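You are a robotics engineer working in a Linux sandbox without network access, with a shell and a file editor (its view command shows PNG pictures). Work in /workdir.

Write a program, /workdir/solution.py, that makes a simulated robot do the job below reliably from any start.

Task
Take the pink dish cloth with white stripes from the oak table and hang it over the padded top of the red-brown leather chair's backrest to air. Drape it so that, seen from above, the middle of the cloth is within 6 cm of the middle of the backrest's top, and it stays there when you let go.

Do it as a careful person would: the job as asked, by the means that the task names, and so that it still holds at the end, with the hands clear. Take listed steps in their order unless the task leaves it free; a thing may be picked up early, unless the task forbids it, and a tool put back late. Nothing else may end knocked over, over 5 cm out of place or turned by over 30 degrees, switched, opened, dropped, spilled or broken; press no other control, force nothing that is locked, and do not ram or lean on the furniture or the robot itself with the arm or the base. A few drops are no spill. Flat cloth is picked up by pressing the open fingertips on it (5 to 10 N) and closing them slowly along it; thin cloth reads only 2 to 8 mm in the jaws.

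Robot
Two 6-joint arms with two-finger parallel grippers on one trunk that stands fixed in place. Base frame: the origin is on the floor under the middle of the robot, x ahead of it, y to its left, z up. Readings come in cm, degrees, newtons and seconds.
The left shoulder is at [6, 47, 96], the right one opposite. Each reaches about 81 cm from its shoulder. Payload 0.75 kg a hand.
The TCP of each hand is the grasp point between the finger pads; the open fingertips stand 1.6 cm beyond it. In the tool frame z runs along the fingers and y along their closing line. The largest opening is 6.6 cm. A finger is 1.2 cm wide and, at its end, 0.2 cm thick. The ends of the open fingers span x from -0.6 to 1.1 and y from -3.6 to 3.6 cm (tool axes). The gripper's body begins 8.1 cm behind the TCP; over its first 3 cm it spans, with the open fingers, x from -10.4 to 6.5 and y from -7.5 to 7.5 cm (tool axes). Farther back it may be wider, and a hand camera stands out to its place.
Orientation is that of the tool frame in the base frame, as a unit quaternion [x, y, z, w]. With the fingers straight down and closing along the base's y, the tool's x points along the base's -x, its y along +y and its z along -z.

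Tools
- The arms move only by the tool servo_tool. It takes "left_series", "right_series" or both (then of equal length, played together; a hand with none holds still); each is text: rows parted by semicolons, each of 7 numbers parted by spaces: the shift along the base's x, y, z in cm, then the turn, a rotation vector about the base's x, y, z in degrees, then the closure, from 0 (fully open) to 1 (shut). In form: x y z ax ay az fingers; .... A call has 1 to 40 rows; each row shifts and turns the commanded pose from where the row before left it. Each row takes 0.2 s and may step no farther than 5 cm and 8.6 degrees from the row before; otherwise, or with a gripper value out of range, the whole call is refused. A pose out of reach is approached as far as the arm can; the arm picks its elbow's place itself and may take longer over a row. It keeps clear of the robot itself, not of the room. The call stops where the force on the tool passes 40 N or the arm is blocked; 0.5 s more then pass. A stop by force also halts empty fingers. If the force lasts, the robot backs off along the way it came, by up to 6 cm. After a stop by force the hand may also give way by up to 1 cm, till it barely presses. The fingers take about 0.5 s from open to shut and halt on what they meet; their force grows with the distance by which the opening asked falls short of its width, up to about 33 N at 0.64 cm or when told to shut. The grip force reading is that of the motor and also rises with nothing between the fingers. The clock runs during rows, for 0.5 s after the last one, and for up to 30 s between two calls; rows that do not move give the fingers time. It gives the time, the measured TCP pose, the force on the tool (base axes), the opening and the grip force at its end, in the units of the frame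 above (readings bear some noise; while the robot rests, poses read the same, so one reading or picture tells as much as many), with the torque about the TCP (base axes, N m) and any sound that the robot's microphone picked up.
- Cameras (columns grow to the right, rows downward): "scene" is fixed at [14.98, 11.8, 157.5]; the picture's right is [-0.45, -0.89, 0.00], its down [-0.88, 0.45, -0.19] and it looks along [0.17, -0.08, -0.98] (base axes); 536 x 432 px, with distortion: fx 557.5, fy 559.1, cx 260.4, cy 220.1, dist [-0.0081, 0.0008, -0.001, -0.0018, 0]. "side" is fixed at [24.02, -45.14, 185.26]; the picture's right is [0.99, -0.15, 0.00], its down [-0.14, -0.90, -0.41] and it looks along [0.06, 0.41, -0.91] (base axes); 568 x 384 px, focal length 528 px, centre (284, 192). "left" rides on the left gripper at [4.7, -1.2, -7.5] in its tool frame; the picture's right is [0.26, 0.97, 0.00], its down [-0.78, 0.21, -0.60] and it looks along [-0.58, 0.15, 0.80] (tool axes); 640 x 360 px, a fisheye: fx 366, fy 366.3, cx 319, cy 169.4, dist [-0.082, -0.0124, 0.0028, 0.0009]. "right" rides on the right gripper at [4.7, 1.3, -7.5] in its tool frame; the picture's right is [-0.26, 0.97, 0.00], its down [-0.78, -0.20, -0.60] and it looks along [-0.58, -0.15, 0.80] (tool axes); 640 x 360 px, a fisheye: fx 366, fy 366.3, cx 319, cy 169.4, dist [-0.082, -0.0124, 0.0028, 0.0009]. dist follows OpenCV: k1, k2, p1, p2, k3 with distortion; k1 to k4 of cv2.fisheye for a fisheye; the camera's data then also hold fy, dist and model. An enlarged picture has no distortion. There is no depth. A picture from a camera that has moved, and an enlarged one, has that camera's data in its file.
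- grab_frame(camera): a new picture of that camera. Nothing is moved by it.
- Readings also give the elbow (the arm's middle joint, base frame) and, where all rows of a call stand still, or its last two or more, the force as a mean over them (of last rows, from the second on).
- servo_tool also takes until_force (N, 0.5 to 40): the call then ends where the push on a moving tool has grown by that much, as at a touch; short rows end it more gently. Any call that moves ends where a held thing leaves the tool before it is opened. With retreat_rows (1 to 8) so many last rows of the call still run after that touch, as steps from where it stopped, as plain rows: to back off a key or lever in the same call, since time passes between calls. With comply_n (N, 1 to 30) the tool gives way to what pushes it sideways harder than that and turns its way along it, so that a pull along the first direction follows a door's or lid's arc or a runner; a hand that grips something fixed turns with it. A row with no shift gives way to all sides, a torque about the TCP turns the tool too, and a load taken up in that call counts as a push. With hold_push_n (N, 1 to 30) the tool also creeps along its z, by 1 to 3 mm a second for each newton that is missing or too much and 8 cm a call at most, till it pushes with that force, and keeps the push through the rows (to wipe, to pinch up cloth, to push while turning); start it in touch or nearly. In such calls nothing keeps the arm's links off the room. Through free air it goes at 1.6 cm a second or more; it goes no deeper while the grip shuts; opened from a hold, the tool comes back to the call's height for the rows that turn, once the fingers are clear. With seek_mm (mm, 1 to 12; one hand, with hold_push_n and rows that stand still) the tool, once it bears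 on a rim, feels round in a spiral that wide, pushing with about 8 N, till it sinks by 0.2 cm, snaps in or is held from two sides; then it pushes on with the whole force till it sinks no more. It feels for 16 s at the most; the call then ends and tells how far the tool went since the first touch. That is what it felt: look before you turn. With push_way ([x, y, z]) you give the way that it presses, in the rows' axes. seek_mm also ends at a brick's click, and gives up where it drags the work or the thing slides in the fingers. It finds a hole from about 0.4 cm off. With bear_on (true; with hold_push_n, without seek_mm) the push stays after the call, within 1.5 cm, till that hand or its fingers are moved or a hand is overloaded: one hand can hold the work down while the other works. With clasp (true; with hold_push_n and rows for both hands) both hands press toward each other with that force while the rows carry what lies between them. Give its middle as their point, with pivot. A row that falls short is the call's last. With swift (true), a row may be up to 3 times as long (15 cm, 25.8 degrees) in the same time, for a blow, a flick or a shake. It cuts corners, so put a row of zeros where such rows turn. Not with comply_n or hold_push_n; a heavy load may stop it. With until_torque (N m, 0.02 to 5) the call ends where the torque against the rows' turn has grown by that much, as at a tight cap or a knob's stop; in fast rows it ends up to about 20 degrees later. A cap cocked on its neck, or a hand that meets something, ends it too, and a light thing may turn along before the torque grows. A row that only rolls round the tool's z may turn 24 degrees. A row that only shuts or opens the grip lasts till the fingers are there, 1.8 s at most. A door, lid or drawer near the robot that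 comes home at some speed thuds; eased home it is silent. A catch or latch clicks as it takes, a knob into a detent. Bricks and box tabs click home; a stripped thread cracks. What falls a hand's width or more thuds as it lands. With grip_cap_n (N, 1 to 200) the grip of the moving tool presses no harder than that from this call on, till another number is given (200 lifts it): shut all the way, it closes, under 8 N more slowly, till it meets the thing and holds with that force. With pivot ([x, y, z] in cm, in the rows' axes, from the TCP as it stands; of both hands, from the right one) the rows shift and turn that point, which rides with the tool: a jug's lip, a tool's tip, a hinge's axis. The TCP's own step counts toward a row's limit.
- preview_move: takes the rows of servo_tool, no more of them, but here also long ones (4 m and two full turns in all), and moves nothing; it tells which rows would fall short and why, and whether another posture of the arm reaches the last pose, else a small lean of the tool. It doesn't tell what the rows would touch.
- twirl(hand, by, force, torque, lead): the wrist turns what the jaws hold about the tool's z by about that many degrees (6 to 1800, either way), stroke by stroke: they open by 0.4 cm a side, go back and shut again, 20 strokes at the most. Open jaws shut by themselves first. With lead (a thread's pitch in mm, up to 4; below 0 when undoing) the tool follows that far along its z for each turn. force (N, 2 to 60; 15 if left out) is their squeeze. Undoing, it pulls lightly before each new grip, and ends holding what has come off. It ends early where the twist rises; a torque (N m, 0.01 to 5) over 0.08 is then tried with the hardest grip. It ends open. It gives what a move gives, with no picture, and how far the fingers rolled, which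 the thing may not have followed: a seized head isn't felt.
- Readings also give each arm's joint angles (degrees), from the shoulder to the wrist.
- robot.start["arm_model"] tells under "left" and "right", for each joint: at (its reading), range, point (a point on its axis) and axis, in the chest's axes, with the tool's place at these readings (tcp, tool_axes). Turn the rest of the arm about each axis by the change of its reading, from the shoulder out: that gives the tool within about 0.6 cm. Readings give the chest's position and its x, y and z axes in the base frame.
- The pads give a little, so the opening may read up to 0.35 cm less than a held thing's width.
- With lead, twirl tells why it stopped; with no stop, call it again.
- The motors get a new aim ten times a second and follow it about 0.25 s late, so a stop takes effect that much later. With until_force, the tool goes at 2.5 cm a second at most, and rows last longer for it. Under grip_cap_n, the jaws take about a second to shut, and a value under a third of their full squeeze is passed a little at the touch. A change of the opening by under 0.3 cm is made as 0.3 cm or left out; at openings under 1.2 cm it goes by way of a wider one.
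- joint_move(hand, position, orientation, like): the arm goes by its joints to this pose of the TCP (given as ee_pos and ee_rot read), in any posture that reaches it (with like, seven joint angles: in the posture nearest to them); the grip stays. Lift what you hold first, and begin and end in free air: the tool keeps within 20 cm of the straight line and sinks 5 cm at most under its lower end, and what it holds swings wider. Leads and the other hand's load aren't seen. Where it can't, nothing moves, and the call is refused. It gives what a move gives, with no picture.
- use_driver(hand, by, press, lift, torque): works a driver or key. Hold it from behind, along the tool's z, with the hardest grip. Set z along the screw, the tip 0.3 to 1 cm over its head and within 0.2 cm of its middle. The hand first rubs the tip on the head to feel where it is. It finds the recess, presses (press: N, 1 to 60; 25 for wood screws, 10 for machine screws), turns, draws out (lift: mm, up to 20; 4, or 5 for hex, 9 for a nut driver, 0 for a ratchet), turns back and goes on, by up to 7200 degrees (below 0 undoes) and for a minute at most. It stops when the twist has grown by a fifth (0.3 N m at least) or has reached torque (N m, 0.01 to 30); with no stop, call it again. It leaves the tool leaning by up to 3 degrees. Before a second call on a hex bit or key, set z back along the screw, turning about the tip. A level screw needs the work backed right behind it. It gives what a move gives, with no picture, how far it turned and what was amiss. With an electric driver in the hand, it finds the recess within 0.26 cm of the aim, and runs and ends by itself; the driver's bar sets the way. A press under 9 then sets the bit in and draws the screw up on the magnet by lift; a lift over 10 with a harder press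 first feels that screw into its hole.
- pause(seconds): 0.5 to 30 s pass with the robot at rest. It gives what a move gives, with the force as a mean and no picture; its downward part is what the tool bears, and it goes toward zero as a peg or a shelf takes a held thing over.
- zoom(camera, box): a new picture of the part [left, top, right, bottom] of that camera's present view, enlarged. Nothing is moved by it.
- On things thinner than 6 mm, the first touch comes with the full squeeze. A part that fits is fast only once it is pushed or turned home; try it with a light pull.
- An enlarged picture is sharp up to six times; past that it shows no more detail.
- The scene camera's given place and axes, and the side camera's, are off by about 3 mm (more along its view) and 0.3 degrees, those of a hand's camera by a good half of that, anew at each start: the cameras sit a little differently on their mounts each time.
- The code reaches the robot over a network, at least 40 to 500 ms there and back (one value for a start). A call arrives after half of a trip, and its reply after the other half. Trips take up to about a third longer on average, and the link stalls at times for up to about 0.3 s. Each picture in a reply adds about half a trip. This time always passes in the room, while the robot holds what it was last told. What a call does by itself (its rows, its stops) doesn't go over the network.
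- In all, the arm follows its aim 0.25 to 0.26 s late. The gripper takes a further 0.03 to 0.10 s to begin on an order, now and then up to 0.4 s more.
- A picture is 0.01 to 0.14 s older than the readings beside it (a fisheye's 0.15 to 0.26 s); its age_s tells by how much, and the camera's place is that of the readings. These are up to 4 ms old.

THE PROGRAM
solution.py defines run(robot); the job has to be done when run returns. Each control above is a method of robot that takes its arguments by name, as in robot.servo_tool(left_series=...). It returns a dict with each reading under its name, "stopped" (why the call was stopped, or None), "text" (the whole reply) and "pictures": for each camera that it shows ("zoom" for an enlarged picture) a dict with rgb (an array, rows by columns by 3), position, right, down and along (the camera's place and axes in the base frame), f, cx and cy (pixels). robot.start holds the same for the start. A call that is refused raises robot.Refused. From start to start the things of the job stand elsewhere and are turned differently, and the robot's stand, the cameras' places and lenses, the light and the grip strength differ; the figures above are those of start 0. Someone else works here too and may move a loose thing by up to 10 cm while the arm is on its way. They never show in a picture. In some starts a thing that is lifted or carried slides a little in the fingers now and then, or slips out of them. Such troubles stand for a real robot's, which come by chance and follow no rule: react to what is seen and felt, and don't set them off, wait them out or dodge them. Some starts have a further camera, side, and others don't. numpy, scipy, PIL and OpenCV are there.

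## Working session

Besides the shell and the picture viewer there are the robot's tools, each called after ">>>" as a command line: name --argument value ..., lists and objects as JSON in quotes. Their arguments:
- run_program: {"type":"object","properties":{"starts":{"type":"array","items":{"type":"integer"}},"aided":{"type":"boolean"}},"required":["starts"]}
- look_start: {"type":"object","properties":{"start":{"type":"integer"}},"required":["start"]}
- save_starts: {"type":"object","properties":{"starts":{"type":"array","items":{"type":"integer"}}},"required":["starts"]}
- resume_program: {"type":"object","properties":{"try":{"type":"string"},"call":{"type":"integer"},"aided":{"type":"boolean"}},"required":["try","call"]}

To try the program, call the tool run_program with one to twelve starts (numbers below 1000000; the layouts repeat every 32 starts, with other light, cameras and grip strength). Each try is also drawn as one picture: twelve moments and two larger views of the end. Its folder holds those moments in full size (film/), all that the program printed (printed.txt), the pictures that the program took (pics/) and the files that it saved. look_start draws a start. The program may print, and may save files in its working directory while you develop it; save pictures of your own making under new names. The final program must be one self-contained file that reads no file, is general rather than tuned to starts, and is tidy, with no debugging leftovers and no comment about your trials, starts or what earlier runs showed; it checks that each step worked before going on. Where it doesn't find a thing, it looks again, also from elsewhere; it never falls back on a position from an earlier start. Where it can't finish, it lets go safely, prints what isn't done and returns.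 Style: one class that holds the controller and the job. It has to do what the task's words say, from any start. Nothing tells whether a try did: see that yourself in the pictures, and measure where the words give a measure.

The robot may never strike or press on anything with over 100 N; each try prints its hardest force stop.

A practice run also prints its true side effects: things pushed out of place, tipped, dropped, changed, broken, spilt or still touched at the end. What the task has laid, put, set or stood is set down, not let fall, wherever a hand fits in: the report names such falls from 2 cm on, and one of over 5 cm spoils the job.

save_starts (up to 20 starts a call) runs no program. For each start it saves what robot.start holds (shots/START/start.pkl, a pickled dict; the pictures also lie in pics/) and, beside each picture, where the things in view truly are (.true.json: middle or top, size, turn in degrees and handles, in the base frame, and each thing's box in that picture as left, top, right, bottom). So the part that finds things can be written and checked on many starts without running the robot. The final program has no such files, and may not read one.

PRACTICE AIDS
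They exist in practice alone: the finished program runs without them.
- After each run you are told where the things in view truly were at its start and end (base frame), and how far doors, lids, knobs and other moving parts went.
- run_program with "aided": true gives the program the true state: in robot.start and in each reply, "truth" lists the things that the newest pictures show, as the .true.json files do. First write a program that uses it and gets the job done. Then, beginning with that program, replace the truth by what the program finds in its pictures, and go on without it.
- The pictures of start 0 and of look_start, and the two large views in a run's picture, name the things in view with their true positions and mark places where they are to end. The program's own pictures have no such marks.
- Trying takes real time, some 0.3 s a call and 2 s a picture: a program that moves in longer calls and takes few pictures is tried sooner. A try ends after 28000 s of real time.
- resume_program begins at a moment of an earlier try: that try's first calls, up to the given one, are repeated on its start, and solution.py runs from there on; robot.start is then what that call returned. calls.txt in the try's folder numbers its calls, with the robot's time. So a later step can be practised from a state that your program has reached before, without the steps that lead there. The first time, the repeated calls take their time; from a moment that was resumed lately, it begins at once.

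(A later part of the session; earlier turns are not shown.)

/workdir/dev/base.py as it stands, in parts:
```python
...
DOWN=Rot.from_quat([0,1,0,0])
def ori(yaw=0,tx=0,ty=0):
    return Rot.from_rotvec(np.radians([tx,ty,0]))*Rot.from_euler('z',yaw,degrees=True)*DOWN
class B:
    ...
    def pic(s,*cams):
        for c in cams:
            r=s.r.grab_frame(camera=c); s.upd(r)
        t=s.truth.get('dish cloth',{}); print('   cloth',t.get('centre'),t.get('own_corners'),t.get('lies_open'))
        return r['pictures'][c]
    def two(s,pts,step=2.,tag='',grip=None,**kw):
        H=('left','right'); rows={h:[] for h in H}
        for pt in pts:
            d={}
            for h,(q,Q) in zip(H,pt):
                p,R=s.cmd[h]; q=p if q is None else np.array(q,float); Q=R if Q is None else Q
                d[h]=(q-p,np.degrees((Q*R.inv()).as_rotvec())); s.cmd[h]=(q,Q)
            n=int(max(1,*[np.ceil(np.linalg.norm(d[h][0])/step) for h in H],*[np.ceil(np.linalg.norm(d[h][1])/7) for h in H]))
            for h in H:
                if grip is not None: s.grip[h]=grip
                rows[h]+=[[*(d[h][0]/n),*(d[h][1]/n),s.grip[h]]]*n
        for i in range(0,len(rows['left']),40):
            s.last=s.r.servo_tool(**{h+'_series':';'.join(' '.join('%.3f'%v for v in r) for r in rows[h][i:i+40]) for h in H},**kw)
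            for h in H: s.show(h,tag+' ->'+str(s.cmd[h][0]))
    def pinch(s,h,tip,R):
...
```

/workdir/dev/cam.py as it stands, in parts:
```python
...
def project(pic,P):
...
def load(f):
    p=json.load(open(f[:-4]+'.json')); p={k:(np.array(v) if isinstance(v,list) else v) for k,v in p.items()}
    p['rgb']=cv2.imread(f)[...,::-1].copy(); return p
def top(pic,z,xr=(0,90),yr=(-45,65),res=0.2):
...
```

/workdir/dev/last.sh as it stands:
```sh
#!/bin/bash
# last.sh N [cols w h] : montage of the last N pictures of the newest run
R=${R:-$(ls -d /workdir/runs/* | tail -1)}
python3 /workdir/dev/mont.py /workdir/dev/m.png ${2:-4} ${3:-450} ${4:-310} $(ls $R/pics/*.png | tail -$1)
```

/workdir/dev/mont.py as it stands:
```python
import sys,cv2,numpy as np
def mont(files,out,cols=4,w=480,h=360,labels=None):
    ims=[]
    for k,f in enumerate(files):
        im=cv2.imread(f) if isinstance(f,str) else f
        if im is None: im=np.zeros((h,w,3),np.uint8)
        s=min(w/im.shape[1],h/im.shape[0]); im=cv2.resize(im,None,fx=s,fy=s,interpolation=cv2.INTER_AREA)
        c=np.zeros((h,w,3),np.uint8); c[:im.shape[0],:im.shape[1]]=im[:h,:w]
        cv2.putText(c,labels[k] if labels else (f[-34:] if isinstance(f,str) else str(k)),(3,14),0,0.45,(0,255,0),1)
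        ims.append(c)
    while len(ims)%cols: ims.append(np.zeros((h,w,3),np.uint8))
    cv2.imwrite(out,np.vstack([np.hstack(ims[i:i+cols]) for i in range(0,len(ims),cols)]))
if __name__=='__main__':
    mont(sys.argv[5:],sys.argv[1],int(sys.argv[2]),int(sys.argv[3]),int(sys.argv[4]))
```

>>> run_program --starts '[16]' --aided true

```text
start 16: the program ran to its end; ended at 66 s after 29 calls; force stops 0; side effects: dish cloth is still touched; picture: runs/006_start16/film.png
truly, at the start (base frame, cm): dish cloth middle [56.9, 26.9, 76.1], its own corners [[72.8, 42.4, 76.1], [42.5, 42.7, 76.1], [41.7, 12.3, 76.1], [71.9, 12.0, 76.1]], 100% lying open; leather chair middle [41.7, 0.0, 38.2], turned 90.0 degrees; paper sheet middle [44.3, -9.1, 76.0], its own corners [[36.0, -24.3, 76.0], [54.0, -23.5, 76.0], [52.7, 6.1, 76.0], [34.7, 5.3, 76.0]], 100% lying open; glue pack middle [56.4, -24.0, 81.7], turned -65.0 degrees; plastic tub middle [57.9, -29.0, 79.8], turned -90.0 degrees; masking tape roll middle [58.7, -30.8, 79.4], turned -90.0 degrees; toy truck middle [66.7, 4.0, 80.4], turned -82.0 degrees; front wheels middle [67.3, -0.5, 77.7], turned to -0.0 degrees (shut 0.0, open 360.0); yellow toy truck tipper bed middle [66.4, 5.9, 80.6], turned to -0.0 degrees (shut 0.0, open 55.0); rear wheels middle [66.1, 7.9, 77.7], turned to -0.0 degrees (shut 0.0, open 360.0)
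truly, at the end (base frame, cm): dish cloth middle [26.1, -0.4, 75.2], its own corners [[21.6, 14.7, 64.2], [31.3, 13.9, 76.7], [30.4, -14.9, 80.2], [21.1, -15.6, 66.5]], 43% lying open; leather chair middle [41.7, 0.0, 38.2], turned 90.0 degrees; paper sheet middle [44.3, -9.1, 76.0], its own corners [[36.0, -24.3, 76.0], [54.0, -23.5, 76.0], [52.7, 6.1, 76.0], [34.7, 5.3, 76.0]], 100% lying open; glue pack middle [56.4, -24.0, 81.7], turned -65.0 degrees; plastic tub middle [57.9, -29.0, 79.8], turned -90.0 degrees; masking tape roll middle [58.7, -30.8, 79.4], turned -90.0 degrees; rear wheels middle [66.1, 7.9, 77.7], turned to -0.0 degrees (shut 0.0, open 360.0); yellow toy truck tipper bed middle [66.4, 5.9, 80.6], turned to -0.0 degrees (shut 0.0, open 55.0); toy truck middle [66.7, 4.0, 80.4], turned -82.0 degrees; front wheels middle [67.3, -0.5, 77.7], turned to -0.0 degrees (shut 0.0, open 360.0); small speaker middle [72.0, -35.8, 81.5], turned -90.0 degrees
truly, parts that move: front wheels turns from 0 (shut) to 360 (open) degrees: -0 at the start, -0 to -0 on the way, -0 at the end; yellow toy truck tipper bed turns from 0 (shut) to 55 (open) degrees: -0 at the start, -0 to -0 on the way, -0 at the end; rear wheels turns from 0 (shut) to 360 (open) degrees: -0 at the start, -0 to -0 on the way, -0 at the end
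F [-4.7, -0.7, 11.5] gap 0.36 3.8 stop None
   cloth [56.8, 27.0, 76.2] [[72.1, 42.6, 76.1], [45.5, 42.3, 76.1], [42.9, 12.4, 76.1], [71.0, 12.1, 76.1]] 0.93
 ->[44. 36. 86.] t=39.5 left [43.78 36.19 84.19] [-0.02 -0.01 -1.  ] F [15.7, -4.7, -5.8] gap 0.2 32.8 stop None
 ->[44. 12. 86.] t=39.5 right [44.18 12.08 84.35] [ 0.35  0.64 -0.68] F [15.1, 22.6, -7.0] gap 0.2 32.6 stop None
   cloth [52.9, 25.1, 77.9] [[65.7, 42.3, 76.1], [42.9, 38.8, 80.8], [43.4, 9.5, 78.5], [68.0, 12.0, 76.1]] 0.79
 ->[ 40.  34. 102.] t=43.7 left [39.81 34.24 99.95] [-0.03 -0.01 -1.  ] F [0.1, 0.6, -10.2] gap 0.2 32.6 stop None
 ->[ 40.  10. 102.] t=43.7 right [ 40.25  10.78 100.33] [ 0.2   0.78 -0.6 ] F [6.7, 9.1, -4.0] gap 0.2 32.7 stop None
   cloth [41.4, 22.4, 88.8] [[46.8, 37.5, 76.1], [39.0, 36.9, 96.5], [40.7, 8.1, 94.9], [41.6, 8.2, 76.8]] 0.24
 ->[ 26.7  12.  104. ] t=49.9 left [ 27.   11.9 102.2] [-0.02 -0.32 -0.95] F [11.6, -14.7, 5.1] gap 0.2 33.2 stop None
 ->[ 26.7 -12.  104. ] t=49.9 right [ 27.35 -11.35 104.82] [-0.02  0.35 -0.94] F [10.5, 13.5, 4.2] gap 0.17 32.8 stop None
   cloth [27.3, -1.1, 91.7] [[26.4, 12.9, 76.6], [25.9, 13.3, 98.0], [26.9, -15.2, 100.3], [25.7, -16.5, 80.5]] 0.15
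 ->[ 19.5  12.  103. ] t=53.8 left [ 19.76  11.83 101.41] [-0.02 -0.31 -0.95] F [8.4, -15.6, 4.1] gap 0.2 32.8 stop None
 ->[ 19.5 -12.  103. ] t=53.8 right [ 20.13 -11.36 104.1 ] [-0.01  0.35 -0.94] F [7.2, 11.8, 4.8] gap 0.17 32.7 stop None
   cloth [20.8, -1.2, 91.0] [[23.9, 13.1, 76.6], [18.8, 13.1, 97.2], [19.8, -15.4, 99.5], [19.3, -16.4, 79.6]] 0.17
 ->[19.8 12.  89. ] t=58.3 left [19.85 12.04 88.96] [-0.   -0.34 -0.94] F [0.2, -3.4, 7.3] gap 0.2 33.2 stop None
 ->[ 19.8 -12.   89. ] t=58.3 right [ 20.19 -11.54  91.32] [ 0.    0.37 -0.93] F [0.3, 2.6, 6.0] gap 0.17 33.1 stop None
   cloth [20.1, -0.9, 78.3] [[19.0, 13.5, 62.8], [19.0, 13.3, 84.6], [19.9, -15.2, 86.5], [21.4, -15.7, 66.7]] 0.13
 ->[27. 12. 84.] t=61.7 left [26.59 12.47 83.43] [-0.01 -0.33 -0.94] F [-9.3, 11.0, 3.7] gap 0.2 33.2 stop None
 ->[ 27. -12.  84.] t=61.7 right [ 27.07 -12.08  85.59] [-0.01  0.36 -0.93] F [-7.7, -9.8, 2.4] gap 0.17 32.9 stop None
 ->[33.5 12.  81. ] t=64.2 left [33.08 12.33 80.22] [-0.01 -0.33 -0.94] F [-11.2, 10.4, 3.4] gap 0.2 32.4 stop None
 ->[ 33.5 -12.   81. ] t=64.2 right [ 33.39 -11.82  82.51] [-0.01  0.36 -0.93] F [-10.6, -9.2, 1.7] gap 0.17 32.9 stop None
   cloth [26.1, -0.4, 75.2] [[21.6, 14.7, 64.2], [31.3, 13.9, 76.7], [30.4, -14.9, 80.2], [21.1, -15.6, 66.5]] 0.43
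```

```bash
cd /workdir; dev/last.sh 12; head -22 $(ls -d runs/* | tail -1)/printed.txt | cut -c1-200
```

```text
 ->[44. 39. 95.] t=3.4 left [43.98 38.97 95.91] [-0.02 -0.02 -1.  ] F [3.1, -1.1, 7.6] gap 6.6 0.0 stop None
 ->[42.  5. 95.] t=6.5 right [41.62  4.81 94.77] [ 0.33  0.61 -0.72] F [-13.2, -14.9, -0.4] gap 6.6 0.0 stop None
 ->[45.42 14.2  87.11] t=8.5 right [45.33 13.79 86.7 ] [ 0.34  0.62 -0.71] F [-17.7, -27.7, -0.3] gap 6.6 0.1 stop None
 ->[45.42 14.2  80.11] t=10.4 right [45.52 14.07 80.42] [ 0.34  0.63 -0.7 ] F [3.9, 4.4, 3.9] gap 6.6 0.1 stop None
touch t=12.1 right [45.45 13.95 79.2 ] [ 0.34  0.63 -0.7 ] F [1.8, 2.1, -2.6] gap 6.6 0.0 stop stopped in row 4 (right hand): the force on the tool changed by as much as was asked; the commanded pose 
   cloth [56.9, 26.9, 76.1] [[72.8, 42.4, 76.1], [42.5, 42.7, 76.1], [41.7, 12.3, 76.1], [71.9, 12.0, 76.1]] 1.0
pinch t=18.5 right [45.87 14.41 78.45] [ 0.36  0.65 -0.67] F [-14.1, -21.4, 12.6] gap 0.2 33.0 stop None
   cloth [56.8, 26.9, 76.1] [[72.7, 42.2, 76.1], [42.4, 42.4, 76.1], [42.9, 12.0, 76.1], [70.9, 11.8, 76.1]] 0.98
 ->[46.8 39.8 87.6] t=20.6 left [46.85 39.92 89.13] [-0.01 -0.02 -1.  ] F [3.0, -0.5, 6.5] gap 6.6 0.0 stop None
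 ->[46.8 39.8 80.6] t=22.5 left [46.9  39.93 81.91] [-0.01 -0.02 -1.  ] F [5.4, 0.1, 7.0] gap 6.6 0.0 stop None
touch t=26.0 left [46.94 39.91 77.76] [-0.   -0.02 -1.  ] F [-4.0, 0.8, 0.8] gap 6.6 0.1 stop stopped in row 13 (left hand): the force on the tool changed by as much as was asked; the commanded pose n
   cloth [56.8, 26.9, 76.1] [[72.7, 42.2, 76.1], [42.4, 42.4, 76.1], [43.0, 12.0, 76.1], [70.9, 11.8, 76.1]] 0.98
pinch t=36.6 left [47.39 39.8  77.73] [ 0.02 -0.02 -1.  ] F [-4.7, -0.7, 11.5] gap 0.36 3.8 stop None
   cloth [56.8, 27.0, 76.2] [[72.1, 42.6, 76.1], [45.5, 42.3, 76.1], [42.9, 12.4, 76.1], [71.0, 12.1, 76.1]] 0.93
 ->[44. 36. 86.] t=39.5 left [43.78 36.19 84.19] [-0.02 -0.01 -1.  ] F [15.7, -4.7, -5.8] gap 0.2 32.8 stop None
 ->[44. 12. 86.] t=39.5 right [44.18 12.08 84.35] [ 0.35  0.64 -0.68] F [15.1, 22.6, -7.0] gap 0.2 32.6 stop None
   cloth [52.9, 25.1, 77.9] [[65.7, 42.3, 76.1], [42.9, 38.8, 80.8], [43.4, 9.5, 78.5], [68.0, 12.0, 76.1]] 0.79
 ->[ 40.  34. 102.] t=43.7 left [39.81 34.24 99.95] [-0.03 -0.01 -1.  ] F [0.1, 0.6, -10.2] gap 0.2 32.6 stop None
 ->[ 40.  10. 102.] t=43.7 right [ 40.25  10.78 100.33] [ 0.2   0.78 -0.6 ] F [6.7, 9.1, -4.0] gap 0.2 32.7 stop None
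   cloth [41.4, 22.4, 88.8] [[46.8, 37.5, 76.1], [39.0, 36.9, 96.5], [40.7, 8.1, 94.9], [41.6, 8.2, 76.8]] 0.24
 ->[ 26.7  12.  104. ] t=49.9 left [ 27.   11.9 102.2] [-0.02 -0.32 -0.95] F [11.6, -14.7, 5.1] gap 0.2 33.2 stop None
 ->[ 26.7 -12.  104. ] t=49.9 right [ 27.35 -11.35 104.82] [-0.02  0.35 -0.94] F [10.5, 13.5, 4.2] gap 0.17 32.8 stop None
```

View /workdir/dev/m.png

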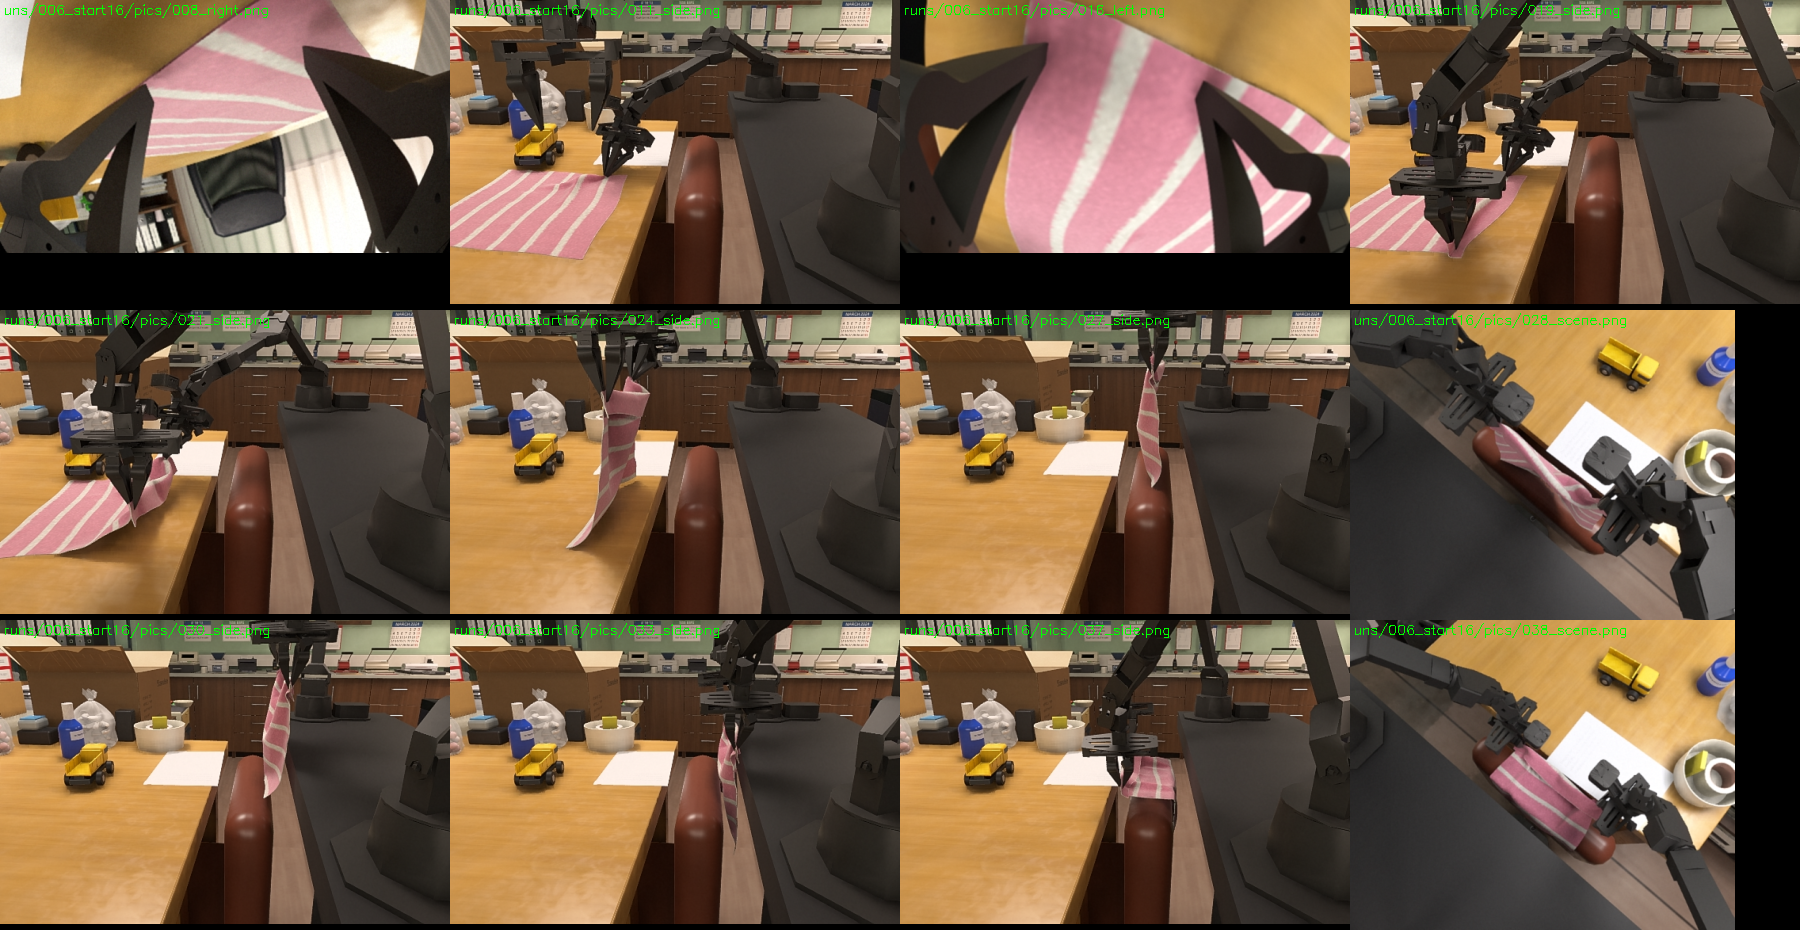

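```bash
cd /workdir; cat > dev/e5.py <<'E'
def run(robot):
    b=B(robot)
    def both(x,z,**k): b.two([[([x,12,z],None),([x,-12,z],None)]],step=1,**k)
    both(36,80.5); b.pic('side')
    both(33.3,79.5); b.pic('side')
    both(33.3,76.5); b.pic('side','left','right')
    b.two([[(None,None),(None,None)]],grip=.8); b.pic('side','left','right')
    both(33.3,82); b.pic('side')
    b.two([[([33,25,98],None),([33,-25,98],None)]])
    robot.pause(seconds=20)
    b.pic('side','scene')
    b.two([[([48,5,90],ori(0,0,20)),([26,-30,84],ori(90))]],grip=0)
    b.pic('left','right')
E
cat dev/base.py dev/e5.py > solution.py
```

```text
(no output)
```

>>> resume_program --try "006_start16" --call 29 --aided true

```text
start 16: the program ran to its end; ended at 110 s after 21 calls; force stops 0; side effects: none; picture: runs/007_start16/film.png
truly, at the start (base frame, cm): dish cloth middle [56.9, 26.9, 76.1], its own corners [[72.8, 42.4, 76.1], [42.5, 42.7, 76.1], [41.7, 12.3, 76.1], [71.9, 12.0, 76.1]], 100% lying open; leather chair middle [41.7, 0.0, 38.2], turned 90.0 degrees; paper sheet middle [44.3, -9.1, 76.0], its own corners [[36.0, -24.3, 76.0], [54.0, -23.5, 76.0], [52.7, 6.1, 76.0], [34.7, 5.3, 76.0]], 100% lying open; glue pack middle [56.4, -24.0, 81.7], turned -65.0 degrees; plastic tub middle [57.9, -29.0, 79.8], turned -90.0 degrees; masking tape roll middle [58.7, -30.8, 79.4], turned -90.0 degrees; toy truck middle [66.7, 4.0, 80.4], turned -82.0 degrees; front wheels middle [67.3, -0.5, 77.7], turned to -0.0 degrees (shut 0.0, open 360.0); yellow toy truck tipper bed middle [66.4, 5.9, 80.6], turned to -0.0 degrees (shut 0.0, open 55.0); rear wheels middle [66.1, 7.9, 77.7], turned to -0.0 degrees (shut 0.0, open 360.0)
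truly, at the end (base frame, cm): dish cloth middle [27.3, -0.1, 74.8], its own corners [[21.6, 15.4, 66.1], [32.6, 14.8, 75.2], [31.5, -14.6, 77.2], [21.4, -15.0, 67.4]], 51% lying open; leather chair middle [41.7, 0.0, 38.2], turned 90.0 degrees; paper sheet middle [44.3, -9.1, 76.0], its own corners [[36.0, -24.3, 76.0], [54.0, -23.5, 76.0], [52.6, 6.1, 76.5], [34.7, 5.3, 75.9]], 100% lying open; yellow toy truck tipper bed middle [66.4, 5.9, 80.6], turned to -0.0 degrees (shut 0.0, open 55.0); rear wheels middle [66.1, 7.9, 77.7], turned to -0.0 degrees (shut 0.0, open 360.0); toy truck middle [66.7, 4.0, 80.4], turned -82.0 degrees; front wheels middle [67.3, -0.5, 77.7], turned to -0.0 degrees (shut 0.0, open 360.0); glue pack middle [56.4, -24.0, 81.7], turned -65.0 degrees; plastic tub middle [57.9, -29.0, 79.8], turned -90.0 degrees; masking tape roll middle [58.7, -30.8, 79.4], turned -90.0 degrees; cleaner bottle middle [81.1, -15.1, 84.0], turned -80.0 degrees
truly, parts that move: front wheels turns from 0 (shut) to 360 (open) degrees: -0 at the start, -0 to -0 on the way, -0 at the end; yellow toy truck tipper bed turns from 0 (shut) to 55 (open) degrees: -0 at the start, -0 to -0 on the way, -0 at the end; rear wheels turns from 0 (shut) to 360 (open) degrees: -0 at the start, -0 to -0 on the way, -0 at the end
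 ->[36.  12.  80.5] t=67.3 left [35.95 11.9  80.53] [-0.01 -0.33 -0.94] F [-12.8, 10.9, 2.4] gap 0.2 32.6 stop None
 ->[ 36.  -12.   80.5] t=67.3 right [ 35.96 -12.02  80.52] [-0.01  0.36 -0.93] F [-11.5, -9.1, 3.1] gap 0.17 32.6 stop None
   cloth [27.7, -0.2, 75.8] [[21.6, 15.6, 67.2], [34.2, 13.5, 77.0], [32.8, -15.0, 79.0], [21.6, -14.8, 68.3]] 0.51
 ->[33.3 12.  79.5] t=69.5 left [33.51 12.02 78.93] [-0.02 -0.32 -0.95] F [9.9, -8.6, -3.9] gap 0.2 33.2 stop None
 ->[ 33.3 -12.   79.5] t=69.5 right [ 33.67 -12.04  78.93] [-0.01  0.35 -0.93] F [7.9, 7.6, -3.0] gap 0.17 33.1 stop None
   cloth [27.4, -0.2, 75.3] [[21.6, 15.6, 67.1], [32.6, 13.4, 74.7], [30.7, -14.6, 77.0], [21.2, -14.8, 68.2]] 0.48
 ->[33.3 12.  76.5] t=71.7 left [33.69 11.78 77.01] [-0.   -0.34 -0.94] F [4.2, -2.3, 4.8] gap 0.2 33.0 stop None
 ->[ 33.3 -12.   76.5] t=71.7 right [ 33.84 -11.72  77.03] [-0.    0.37 -0.93] F [4.0, 2.2, 5.2] gap 0.17 32.8 stop None
   cloth [27.4, -0.1, 75.1] [[21.6, 15.6, 67.1], [31.8, 13.4, 74.5], [31.5, -14.5, 77.5], [21.3, -14.8, 68.2]] 0.48
 ->[33.3 12.  76.5] t=75.0 left [33.69 11.78 76.91] [-0.   -0.34 -0.94] F [3.9, -2.3, 6.3] gap 1.29 0.0 stop None
 ->[ 33.3 -12.   76.5] t=75.0 right [ 33.76 -11.74  76.95] [-0.    0.37 -0.93] F [1.2, 0.4, 4.8] gap 1.29 0.0 stop None
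   cloth [27.4, -0.1, 75.1] [[21.6, 15.7, 67.2], [31.8, 13.4, 74.5], [31.4, -14.5, 77.5], [21.3, -14.8, 68.2]] 0.5
 ->[33.3 12.  82. ] t=79.0 left [33.06 12.46 80.33] [-0.03 -0.31 -0.95] F [-2.5, 2.6, -9.7] gap 1.32 0.1 stop None
 ->[ 33.3 -12.   82. ] t=79.0 right [ 33.17 -12.32  80.61] [-0.03  0.34 -0.94] F [-2.9, -3.2, -9.1] gap 1.29 0.0 stop None
   cloth [27.3, -0.1, 74.8] [[21.6, 15.4, 66.1], [32.6, 14.8, 75.2], [31.5, -14.6, 77.2], [21.3, -15.0, 67.4]] 0.51
 ->[33. 25. 98.] t=82.8 left [33.2  24.75 96.78] [-0.04 -0.32 -0.95] F [-0.1, -1.0, -11.4] gap 1.32 0.0 stop None
 ->[ 33. -25.  98.] t=82.8 right [ 33.25 -24.78  97.25] [-0.03  0.36 -0.93] F [-1.1, 1.4, -10.5] gap 1.29 0.0 stop None
   cloth [27.3, -0.1, 74.8] [[21.6, 15.4, 66.1], [32.6, 14.8, 75.2], [31.5, -14.6, 77.2], [21.4, -15.0, 67.4]] 0.51
 ->[48.  5. 90.] t=108.3 left [45.5   8.62 91.37] [-0.24  0.   -0.97] F [-11.5, 11.1, -0.2] gap 6.57 0.0 stop None
 ->[ 26. -30.  84.] t=108.3 right [ 27.49 -28.93  86.74] [ 0.01  0.07 -1.  ] F [3.0, 0.9, 6.4] gap 6.53 0.1 stop None
   cloth [27.3, -0.1, 74.8] [[21.6, 15.4, 66.1], [32.6, 14.8, 75.2], [31.5, -14.6, 77.2], [21.4, -15.0, 67.4]] 0.51
```

```bash
cd /workdir; dev/last.sh 12
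```

```text
(no output)
```

View /workdir/dev/m.png

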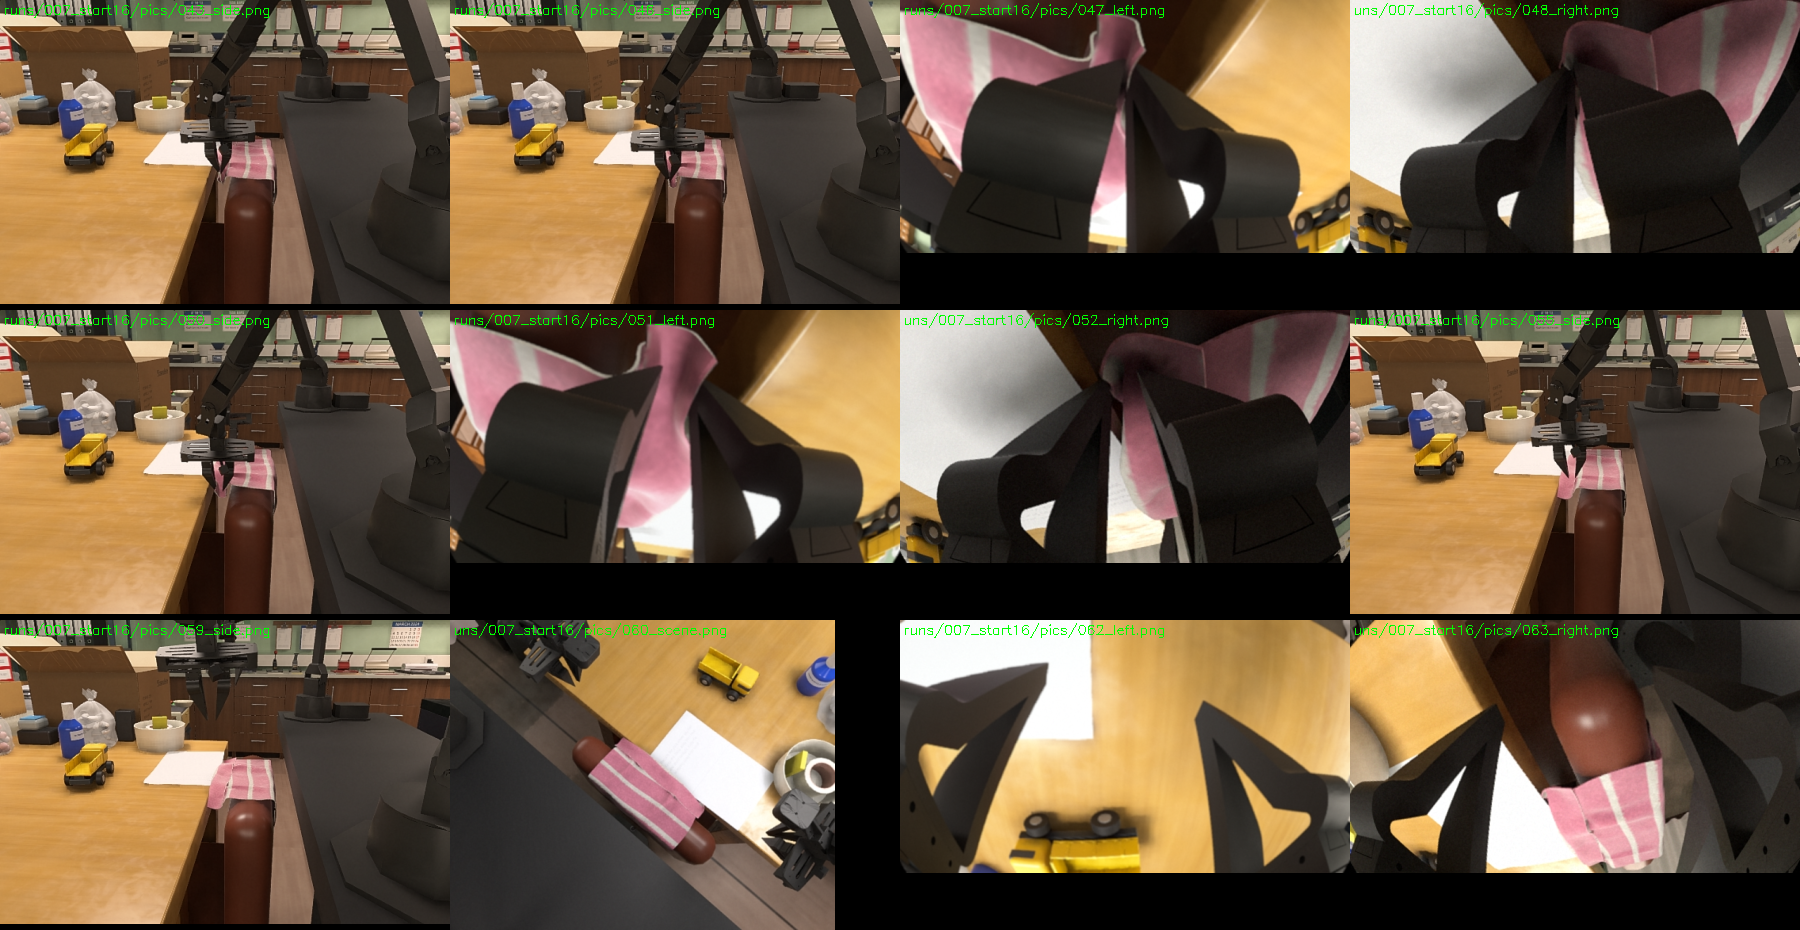

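```bash
cd /workdir; sed -i "s/for h in H: s.show(h,tag+' ->'+str(s.cmd\[h\]\[0\]))/print(s.cmd['left'][0],*[(s.last[h+'_ee_pos'],s.last[h+'_ft_force'],s.last[h+'_finger_gap']) for h in H],s.last['stopped'])/" dev/base.py; cat > dev/e6.py <<'E'
def rad(yaw,tilt):
    return Rot.from_euler('z',yaw,degrees=True)*Rot.from_euler('y',-tilt,degrees=True)*DOWN
def run(robot):
    b=B(robot)
    def both(x,z,y=12,**k): b.two([[([x,y,z],rad(-90,5)),([x,-y,z],rad(90,5))]],step=1,**k)
    both(36.5,80.5)
    both(33.3,79.5)
    both(33.3,73.8); b.pic('side','left')
    b.two([[(None,None),(None,None)]],grip=.82); b.pic('side')
    both(33.3,84); b.pic('side','left','right')
    b.two([[(None,None),(None,None)]],grip=1)
    both(33.3,73.5,10); b.pic('side')
    both(33.3,84,10); b.pic('side','left','right')
    b.two([[([33,25,98],None),([33,-25,98],None)]])
    b.pic('side','scene')
E
cat dev/base.py dev/e6.py > solution.py
```

```text
(no output)
```

>>> resume_program --try "006_start16" --call 29 --aided true

```text
start 16: the program ran to its end; ended at 94 s after 21 calls; force stops 0; side effects: none; picture: runs/008_start16/film.png
truly, at the start (base frame, cm): dish cloth middle [56.9, 26.9, 76.1], its own corners [[72.8, 42.4, 76.1], [42.5, 42.7, 76.1], [41.7, 12.3, 76.1], [71.9, 12.0, 76.1]], 100% lying open; leather chair middle [41.7, 0.0, 38.2], turned 90.0 degrees; paper sheet middle [44.3, -9.1, 76.0], its own corners [[36.0, -24.3, 76.0], [54.0, -23.5, 76.0], [52.7, 6.1, 76.0], [34.7, 5.3, 76.0]], 100% lying open; glue pack middle [56.4, -24.0, 81.7], turned -65.0 degrees; plastic tub middle [57.9, -29.0, 79.8], turned -90.0 degrees; masking tape roll middle [58.7, -30.8, 79.4], turned -90.0 degrees; toy truck middle [66.7, 4.0, 80.4], turned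 -82.0 degrees; front wheels middle [67.3, -0.5, 77.7], turned to -0.0 degrees (shut 0.0, open 360.0); yellow toy truck tipper bed middle [66.4, 5.9, 80.6], turned to -0.0 degrees (shut 0.0, open 55.0); rear wheels middle [66.1, 7.9, 77.7], turned to -0.0 degrees (shut 0.0, open 360.0)
truly, at the end (base frame, cm): dish cloth middle [27.3, -0.3, 73.2], its own corners [[21.7, 15.5, 68.0], [32.7, 14.9, 65.8], [34.1, -15.0, 65.8], [20.8, -14.6, 68.3]], 42% lying open; leather chair middle [41.8, 0.0, 38.2], turned 90.0 degrees; glue pack middle [56.2, -24.1, 81.7], turned -64.0 degrees; paper sheet middle [44.2, -8.7, 76.1], its own corners [[35.6, -23.7, 76.0], [53.6, -23.3, 76.0], [52.8, 6.3, 76.4], [34.9, 5.9, 76.0]], 100% lying open; plastic tub middle [57.8, -29.0, 79.8], turned -89.0 degrees; masking tape roll middle [58.6, -30.8, 79.4], turned -89.0 degrees; yellow toy truck tipper bed middle [66.4, 5.9, 80.6], turned to -0.0 degrees (shut 0.0, open 55.0); rear wheels middle [66.1, 7.9, 77.7], turned to -0.0 degrees (shut 0.0, open 360.0); small speaker middle [72.0, -35.8, 81.5], turned -90.0 degrees; toy truck middle [66.7, 4.0, 80.4], turned -82.0 degrees
truly, parts that move: front wheels turns from 0 (shut) to 360 (open) degrees: -0 at the start, -0 to -0 on the way, -0 at the end; yellow toy truck tipper bed turns from 0 (shut) to 55 (open) degrees: -0 at the start, -0 to -0 on the way, -0 at the end; rear wheels turns from 0 (shut) to 360 (open) degrees: -0 at the start, -0 to -0 on the way, -0 at the end
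[36.5 12.  80.5] ([36.59, 12.0, 80.49], [-11.7, 13.5, 1.8], 0.2) ([36.66, -12.15, 80.53], [-10.4, -12.5, 1.5], 0.17) None
[33.3 12.  79.5] ([33.38, 12.2, 78.35], [10.8, -15.0, -6.3], 0.2) ([33.58, -12.17, 78.38], [11.5, 13.3, -6.6], 0.17) None
[33.3 12.  73.8] ([34.02, 12.06, 74.46], [-3.3, 9.5, 8.7], 0.2) ([33.79, -11.75, 74.53], [1.7, 2.1, 9.4], 0.17) None
   cloth [27.9, -0.2, 74.4] [[21.7, 16.0, 69.6], [32.6, 14.3, 72.7], [32.3, -14.6, 76.2], [21.6, -14.3, 69.1]] 0.48
[33.3 12.  73.8] ([34.02, 12.02, 74.38], [-2.9, 7.8, 11.9], 0.89) ([33.43, -11.68, 74.47], [-4.0, -1.4, 11.0], 1.09) None
   cloth [27.2, -0.3, 73.1] [[21.3, 16.0, 69.7], [32.3, 14.2, 64.6], [34.5, -15.0, 65.6], [20.9, -14.4, 69.0]] 0.43
[33.3 12.  84. ] ([33.1, 12.49, 82.24], [-1.1, 1.9, -10.2], 1.22) ([33.24, -12.4, 82.44], [-1.9, -2.4, -8.8], 1.19) None
   cloth [27.1, -0.3, 73.2] [[21.7, 15.0, 67.1], [32.6, 15.2, 66.8], [33.7, -14.6, 65.6], [21.0, -15.1, 68.3]] 0.42
[33.3 12.  84. ] ([33.16, 12.4, 82.4], [1.6, -2.1, -8.1], 0.0) ([33.33, -12.29, 82.7], [6.2, 6.1, -5.9], 0.0) None
[33.3 10.  73.5] ([33.97, 10.18, 74.17], [-4.0, 10.9, 8.2], 0.0) ([33.38, -10.27, 73.67], [-7.7, -11.5, 5.9], 0.0) None
   cloth [27.4, -0.4, 73.2] [[21.7, 15.9, 68.9], [32.4, 14.3, 65.3], [34.3, -15.2, 65.9], [21.2, -14.4, 68.2]] 0.42
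[33.3 10.  84. ] ([33.17, 10.46, 82.03], [-0.6, 2.7, -9.8], 0.0) ([33.21, -10.43, 82.26], [-1.9, -2.1, -9.1], 0.0) None
   cloth [27.3, -0.3, 73.2] [[21.7, 15.5, 68.0], [32.7, 14.9, 65.8], [34.1, -15.0, 65.8], [20.8, -14.6, 68.3]] 0.42
[33. 25. 98.] ([33.52, 24.36, 97.3], [13.2, -10.6, 0.9], 0.0) ([33.72, -24.41, 97.48], [9.0, 8.1, -0.8], 0.0) None
   cloth [27.3, -0.3, 73.2] [[21.7, 15.5, 68.0], [32.7, 14.9, 65.8], [34.1, -15.0, 65.8], [20.8, -14.6, 68.3]] 0.42
```

```bash
cd /workdir; dev/last.sh 12
```

```text
(no output)
```

View /workdir/dev/m.png

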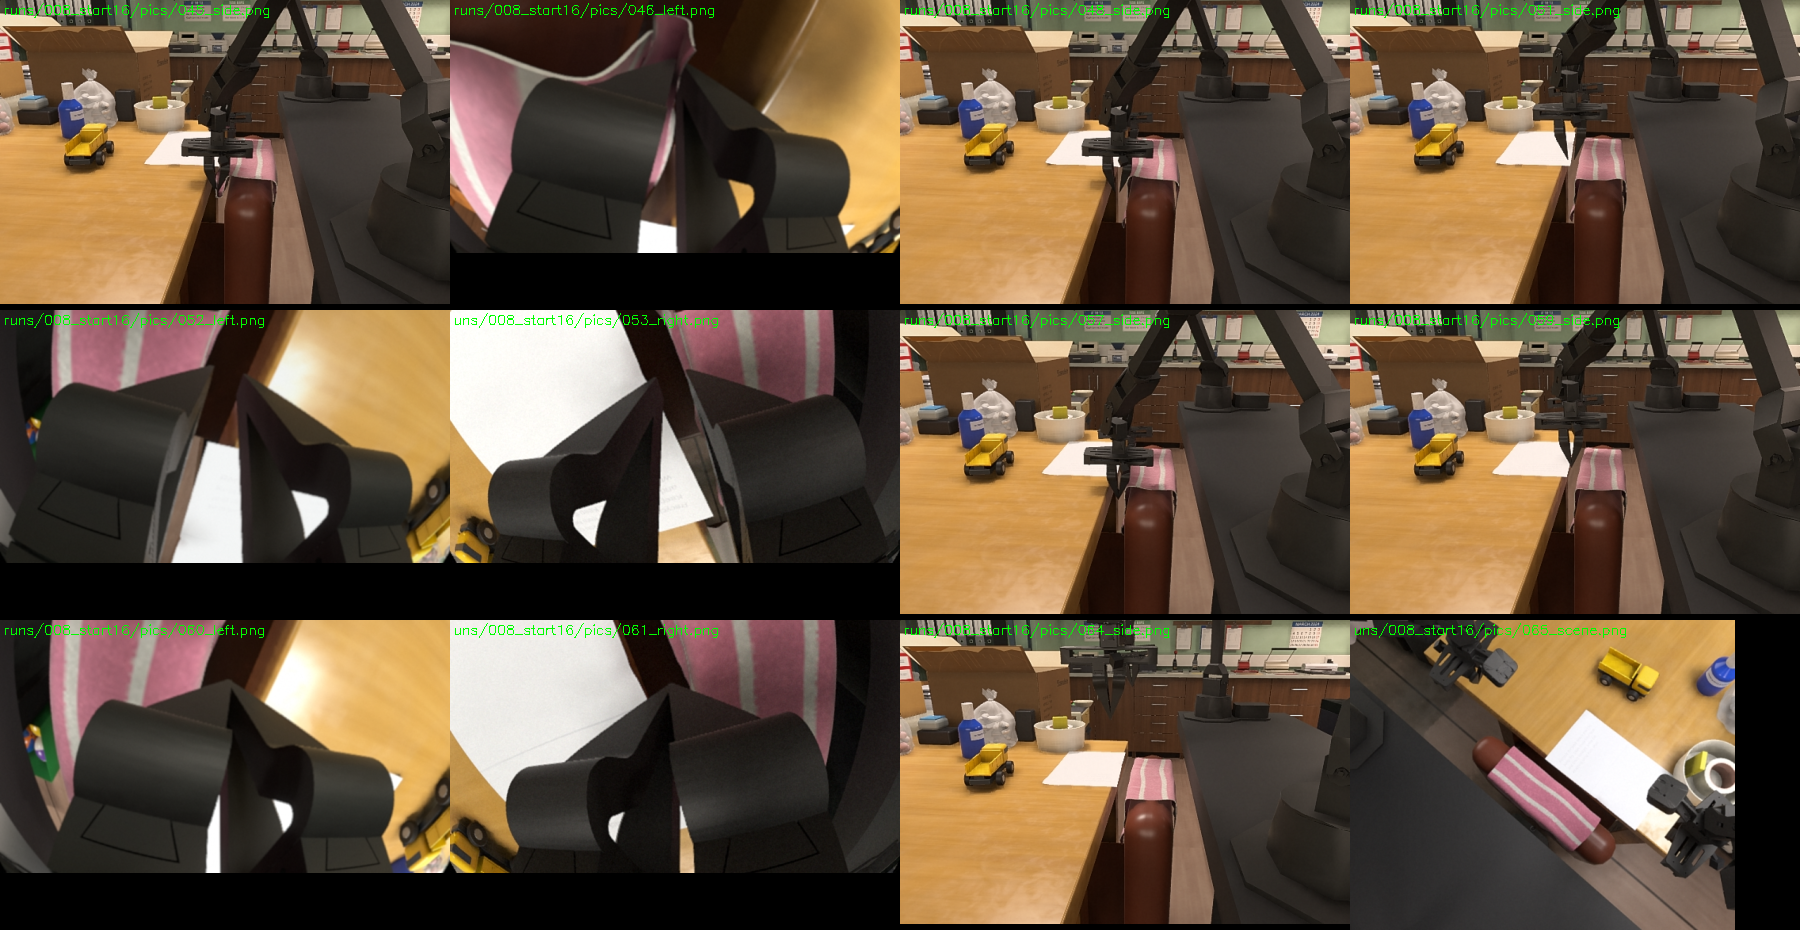

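```bash
cd /workdir/dev; cat > col.py <<'E'
from cam import *; from mont import mont; import glob
np.set_printoptions(precision=1,suppress=True,linewidth=220)
def truth(i):
    T={}
    for f in glob.glob(f'../shots/{i}/pics/*.true.json'):
        for t in json.load(open(f))['things']: T[t['name']]=t
    return T
if __name__=='__main__':
  ims=[]
  for i in range(20):
    T=truth(i); o=np.array(T['dish cloth']['centre'])-[56.9,26.9,76.1]
    p=load(f'../shots/{i}/pics/000_scene.png'); hsv=cv2.cvtColor(cv2.blur(p['rgb'],(3,3)).astype(np.float32)/255,cv2.COLOR_RGB2HSV)
    def samp(P,hsv=hsv,p=p):
        uv=project(p,np.array(P)+o).round().astype(int); ok=(uv>=0).all(1)&(uv[:,0]<hsv.shape[1])&(uv[:,1]<hsv.shape[0]); v=hsv[uv[ok,1],uv[ok,0]]
        v[:,0]=(v[:,0]+180)%360-180
        return '%4d %.2f %.2f'%tuple(np.median(v,0)) if len(v) else '-'
    ys=np.arange(-15,15.)
    l=load(f'../shots/{i}/pics/000_left.png'); hl=cv2.cvtColor(cv2.blur(l['rgb'],(3,3)).astype(np.float32)/255,cv2.COLOR_RGB2HSV)
    print('%2d'%i,*[samp([[x,y,z] for y in ys])+' |' for x,z in ((20.3,73),(22.7,74),(25,76),(30.5,74),(33.5,74))],samp([[57+y/2,27+y/3,76] for y in ys],hl,l))
    im=top(l,76,(25,90),(-10,60),.2)
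    for c in T['dish cloth']['corners']+T['paper sheet']['corners']: cv2.circle(im,(int((60-c[1])/.2),int((90-c[0])/.2)),3,(255,0,0),-1)
    ims.append(im)
  mont(ims,'m.png',5,350,325)
E
python3 col.py
```

```text
 0   21 0.25 0.11 |   13 0.70 0.17 |   12 0.52 0.32 |   14 0.59 0.37 |    7 0.61 0.07 |  -19 0.30 0.84
 1   25 0.21 0.19 |   13 0.66 0.17 |   12 0.56 0.34 |   13 0.56 0.43 |   13 0.61 0.17 |  -17 0.29 1.00
 2   27 0.32 0.13 |   14 0.67 0.24 |   14 0.55 0.42 |   15 0.56 0.45 |   16 0.54 0.10 |  -11 0.36 0.88
 3   35 0.18 0.25 |   15 0.61 0.23 |   13 0.56 0.41 |   13 0.56 0.49 |    9 0.44 0.21 |  -16 0.32 0.82
 4   31 0.21 0.18 |   14 0.70 0.21 |   13 0.58 0.36 |   14 0.60 0.41 |   14 0.55 0.12 |  -11 0.36 0.78
 5   32 0.15 0.20 |   14 0.66 0.23 |   12 0.55 0.36 |   14 0.61 0.39 |   13 0.63 0.20 |  -24 0.29 1.00
 6   14 0.20 0.12 |   12 0.61 0.19 |    9 0.45 0.35 |   11 0.49 0.42 |    5 0.41 0.12 |  -26 0.35 0.64
 7  102 0.10 0.14 |   13 0.62 0.20 |   13 0.51 0.35 |   14 0.53 0.38 |   11 0.38 0.11 |  -24 0.31 0.78
 8   34 0.19 0.10 |   14 0.67 0.19 |   13 0.52 0.32 |   14 0.52 0.32 |   13 0.63 0.08 |  -17 0.33 0.97
 9   95 0.09 0.12 |   13 0.63 0.23 |   12 0.51 0.37 |   14 0.57 0.38 |    7 0.32 0.11 |  -13 0.35 0.84
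10   13 0.30 0.15 |   11 0.62 0.23 |    9 0.48 0.45 |   10 0.51 0.51 |    0 0.38 0.13 |  -22 0.30 0.76
11   19 0.06 0.14 |   12 0.63 0.24 |   11 0.53 0.41 |   12 0.57 0.43 |    0 0.39 0.13 |  -22 0.29 0.83
12   28 0.32 0.14 |   12 0.69 0.16 |   12 0.61 0.36 |   13 0.57 0.47 |   12 0.52 0.13 |  -10 0.37 0.77
13   26 0.18 0.11 |   14 0.61 0.11 |   14 0.51 0.30 |   14 0.46 0.40 |   17 0.62 0.09 |  -15 0.33 0.74
14   15 0.27 0.11 |   12 0.68 0.16 |   11 0.54 0.33 |   12 0.53 0.39 |   12 0.66 0.09 |  -18 0.33 0.84
15   22 0.33 0.20 |   13 0.69 0.19 |   13 0.55 0.37 |   13 0.54 0.45 |   14 0.59 0.14 |  -21 0.29 0.89
16   23 0.32 0.16 |   13 0.71 0.19 |   13 0.57 0.36 |   14 0.60 0.42 |   14 0.64 0.14 |  -11 0.35 0.77
17   95 0.10 0.14 |   15 0.63 0.15 |   14 0.49 0.31 |   14 0.49 0.36 |    6 0.36 0.10 |  -17 0.32 0.80
18   29 0.30 0.17 |   14 0.67 0.16 |   13 0.57 0.35 |   14 0.57 0.42 |   14 0.58 0.11 |  -13 0.31 0.77
19   21 0.12 0.12 |   11 0.63 0.18 |   11 0.52 0.32 |   11 0.52 0.37 |  -19 0.20 0.09 |  -20 0.30 1.00
```

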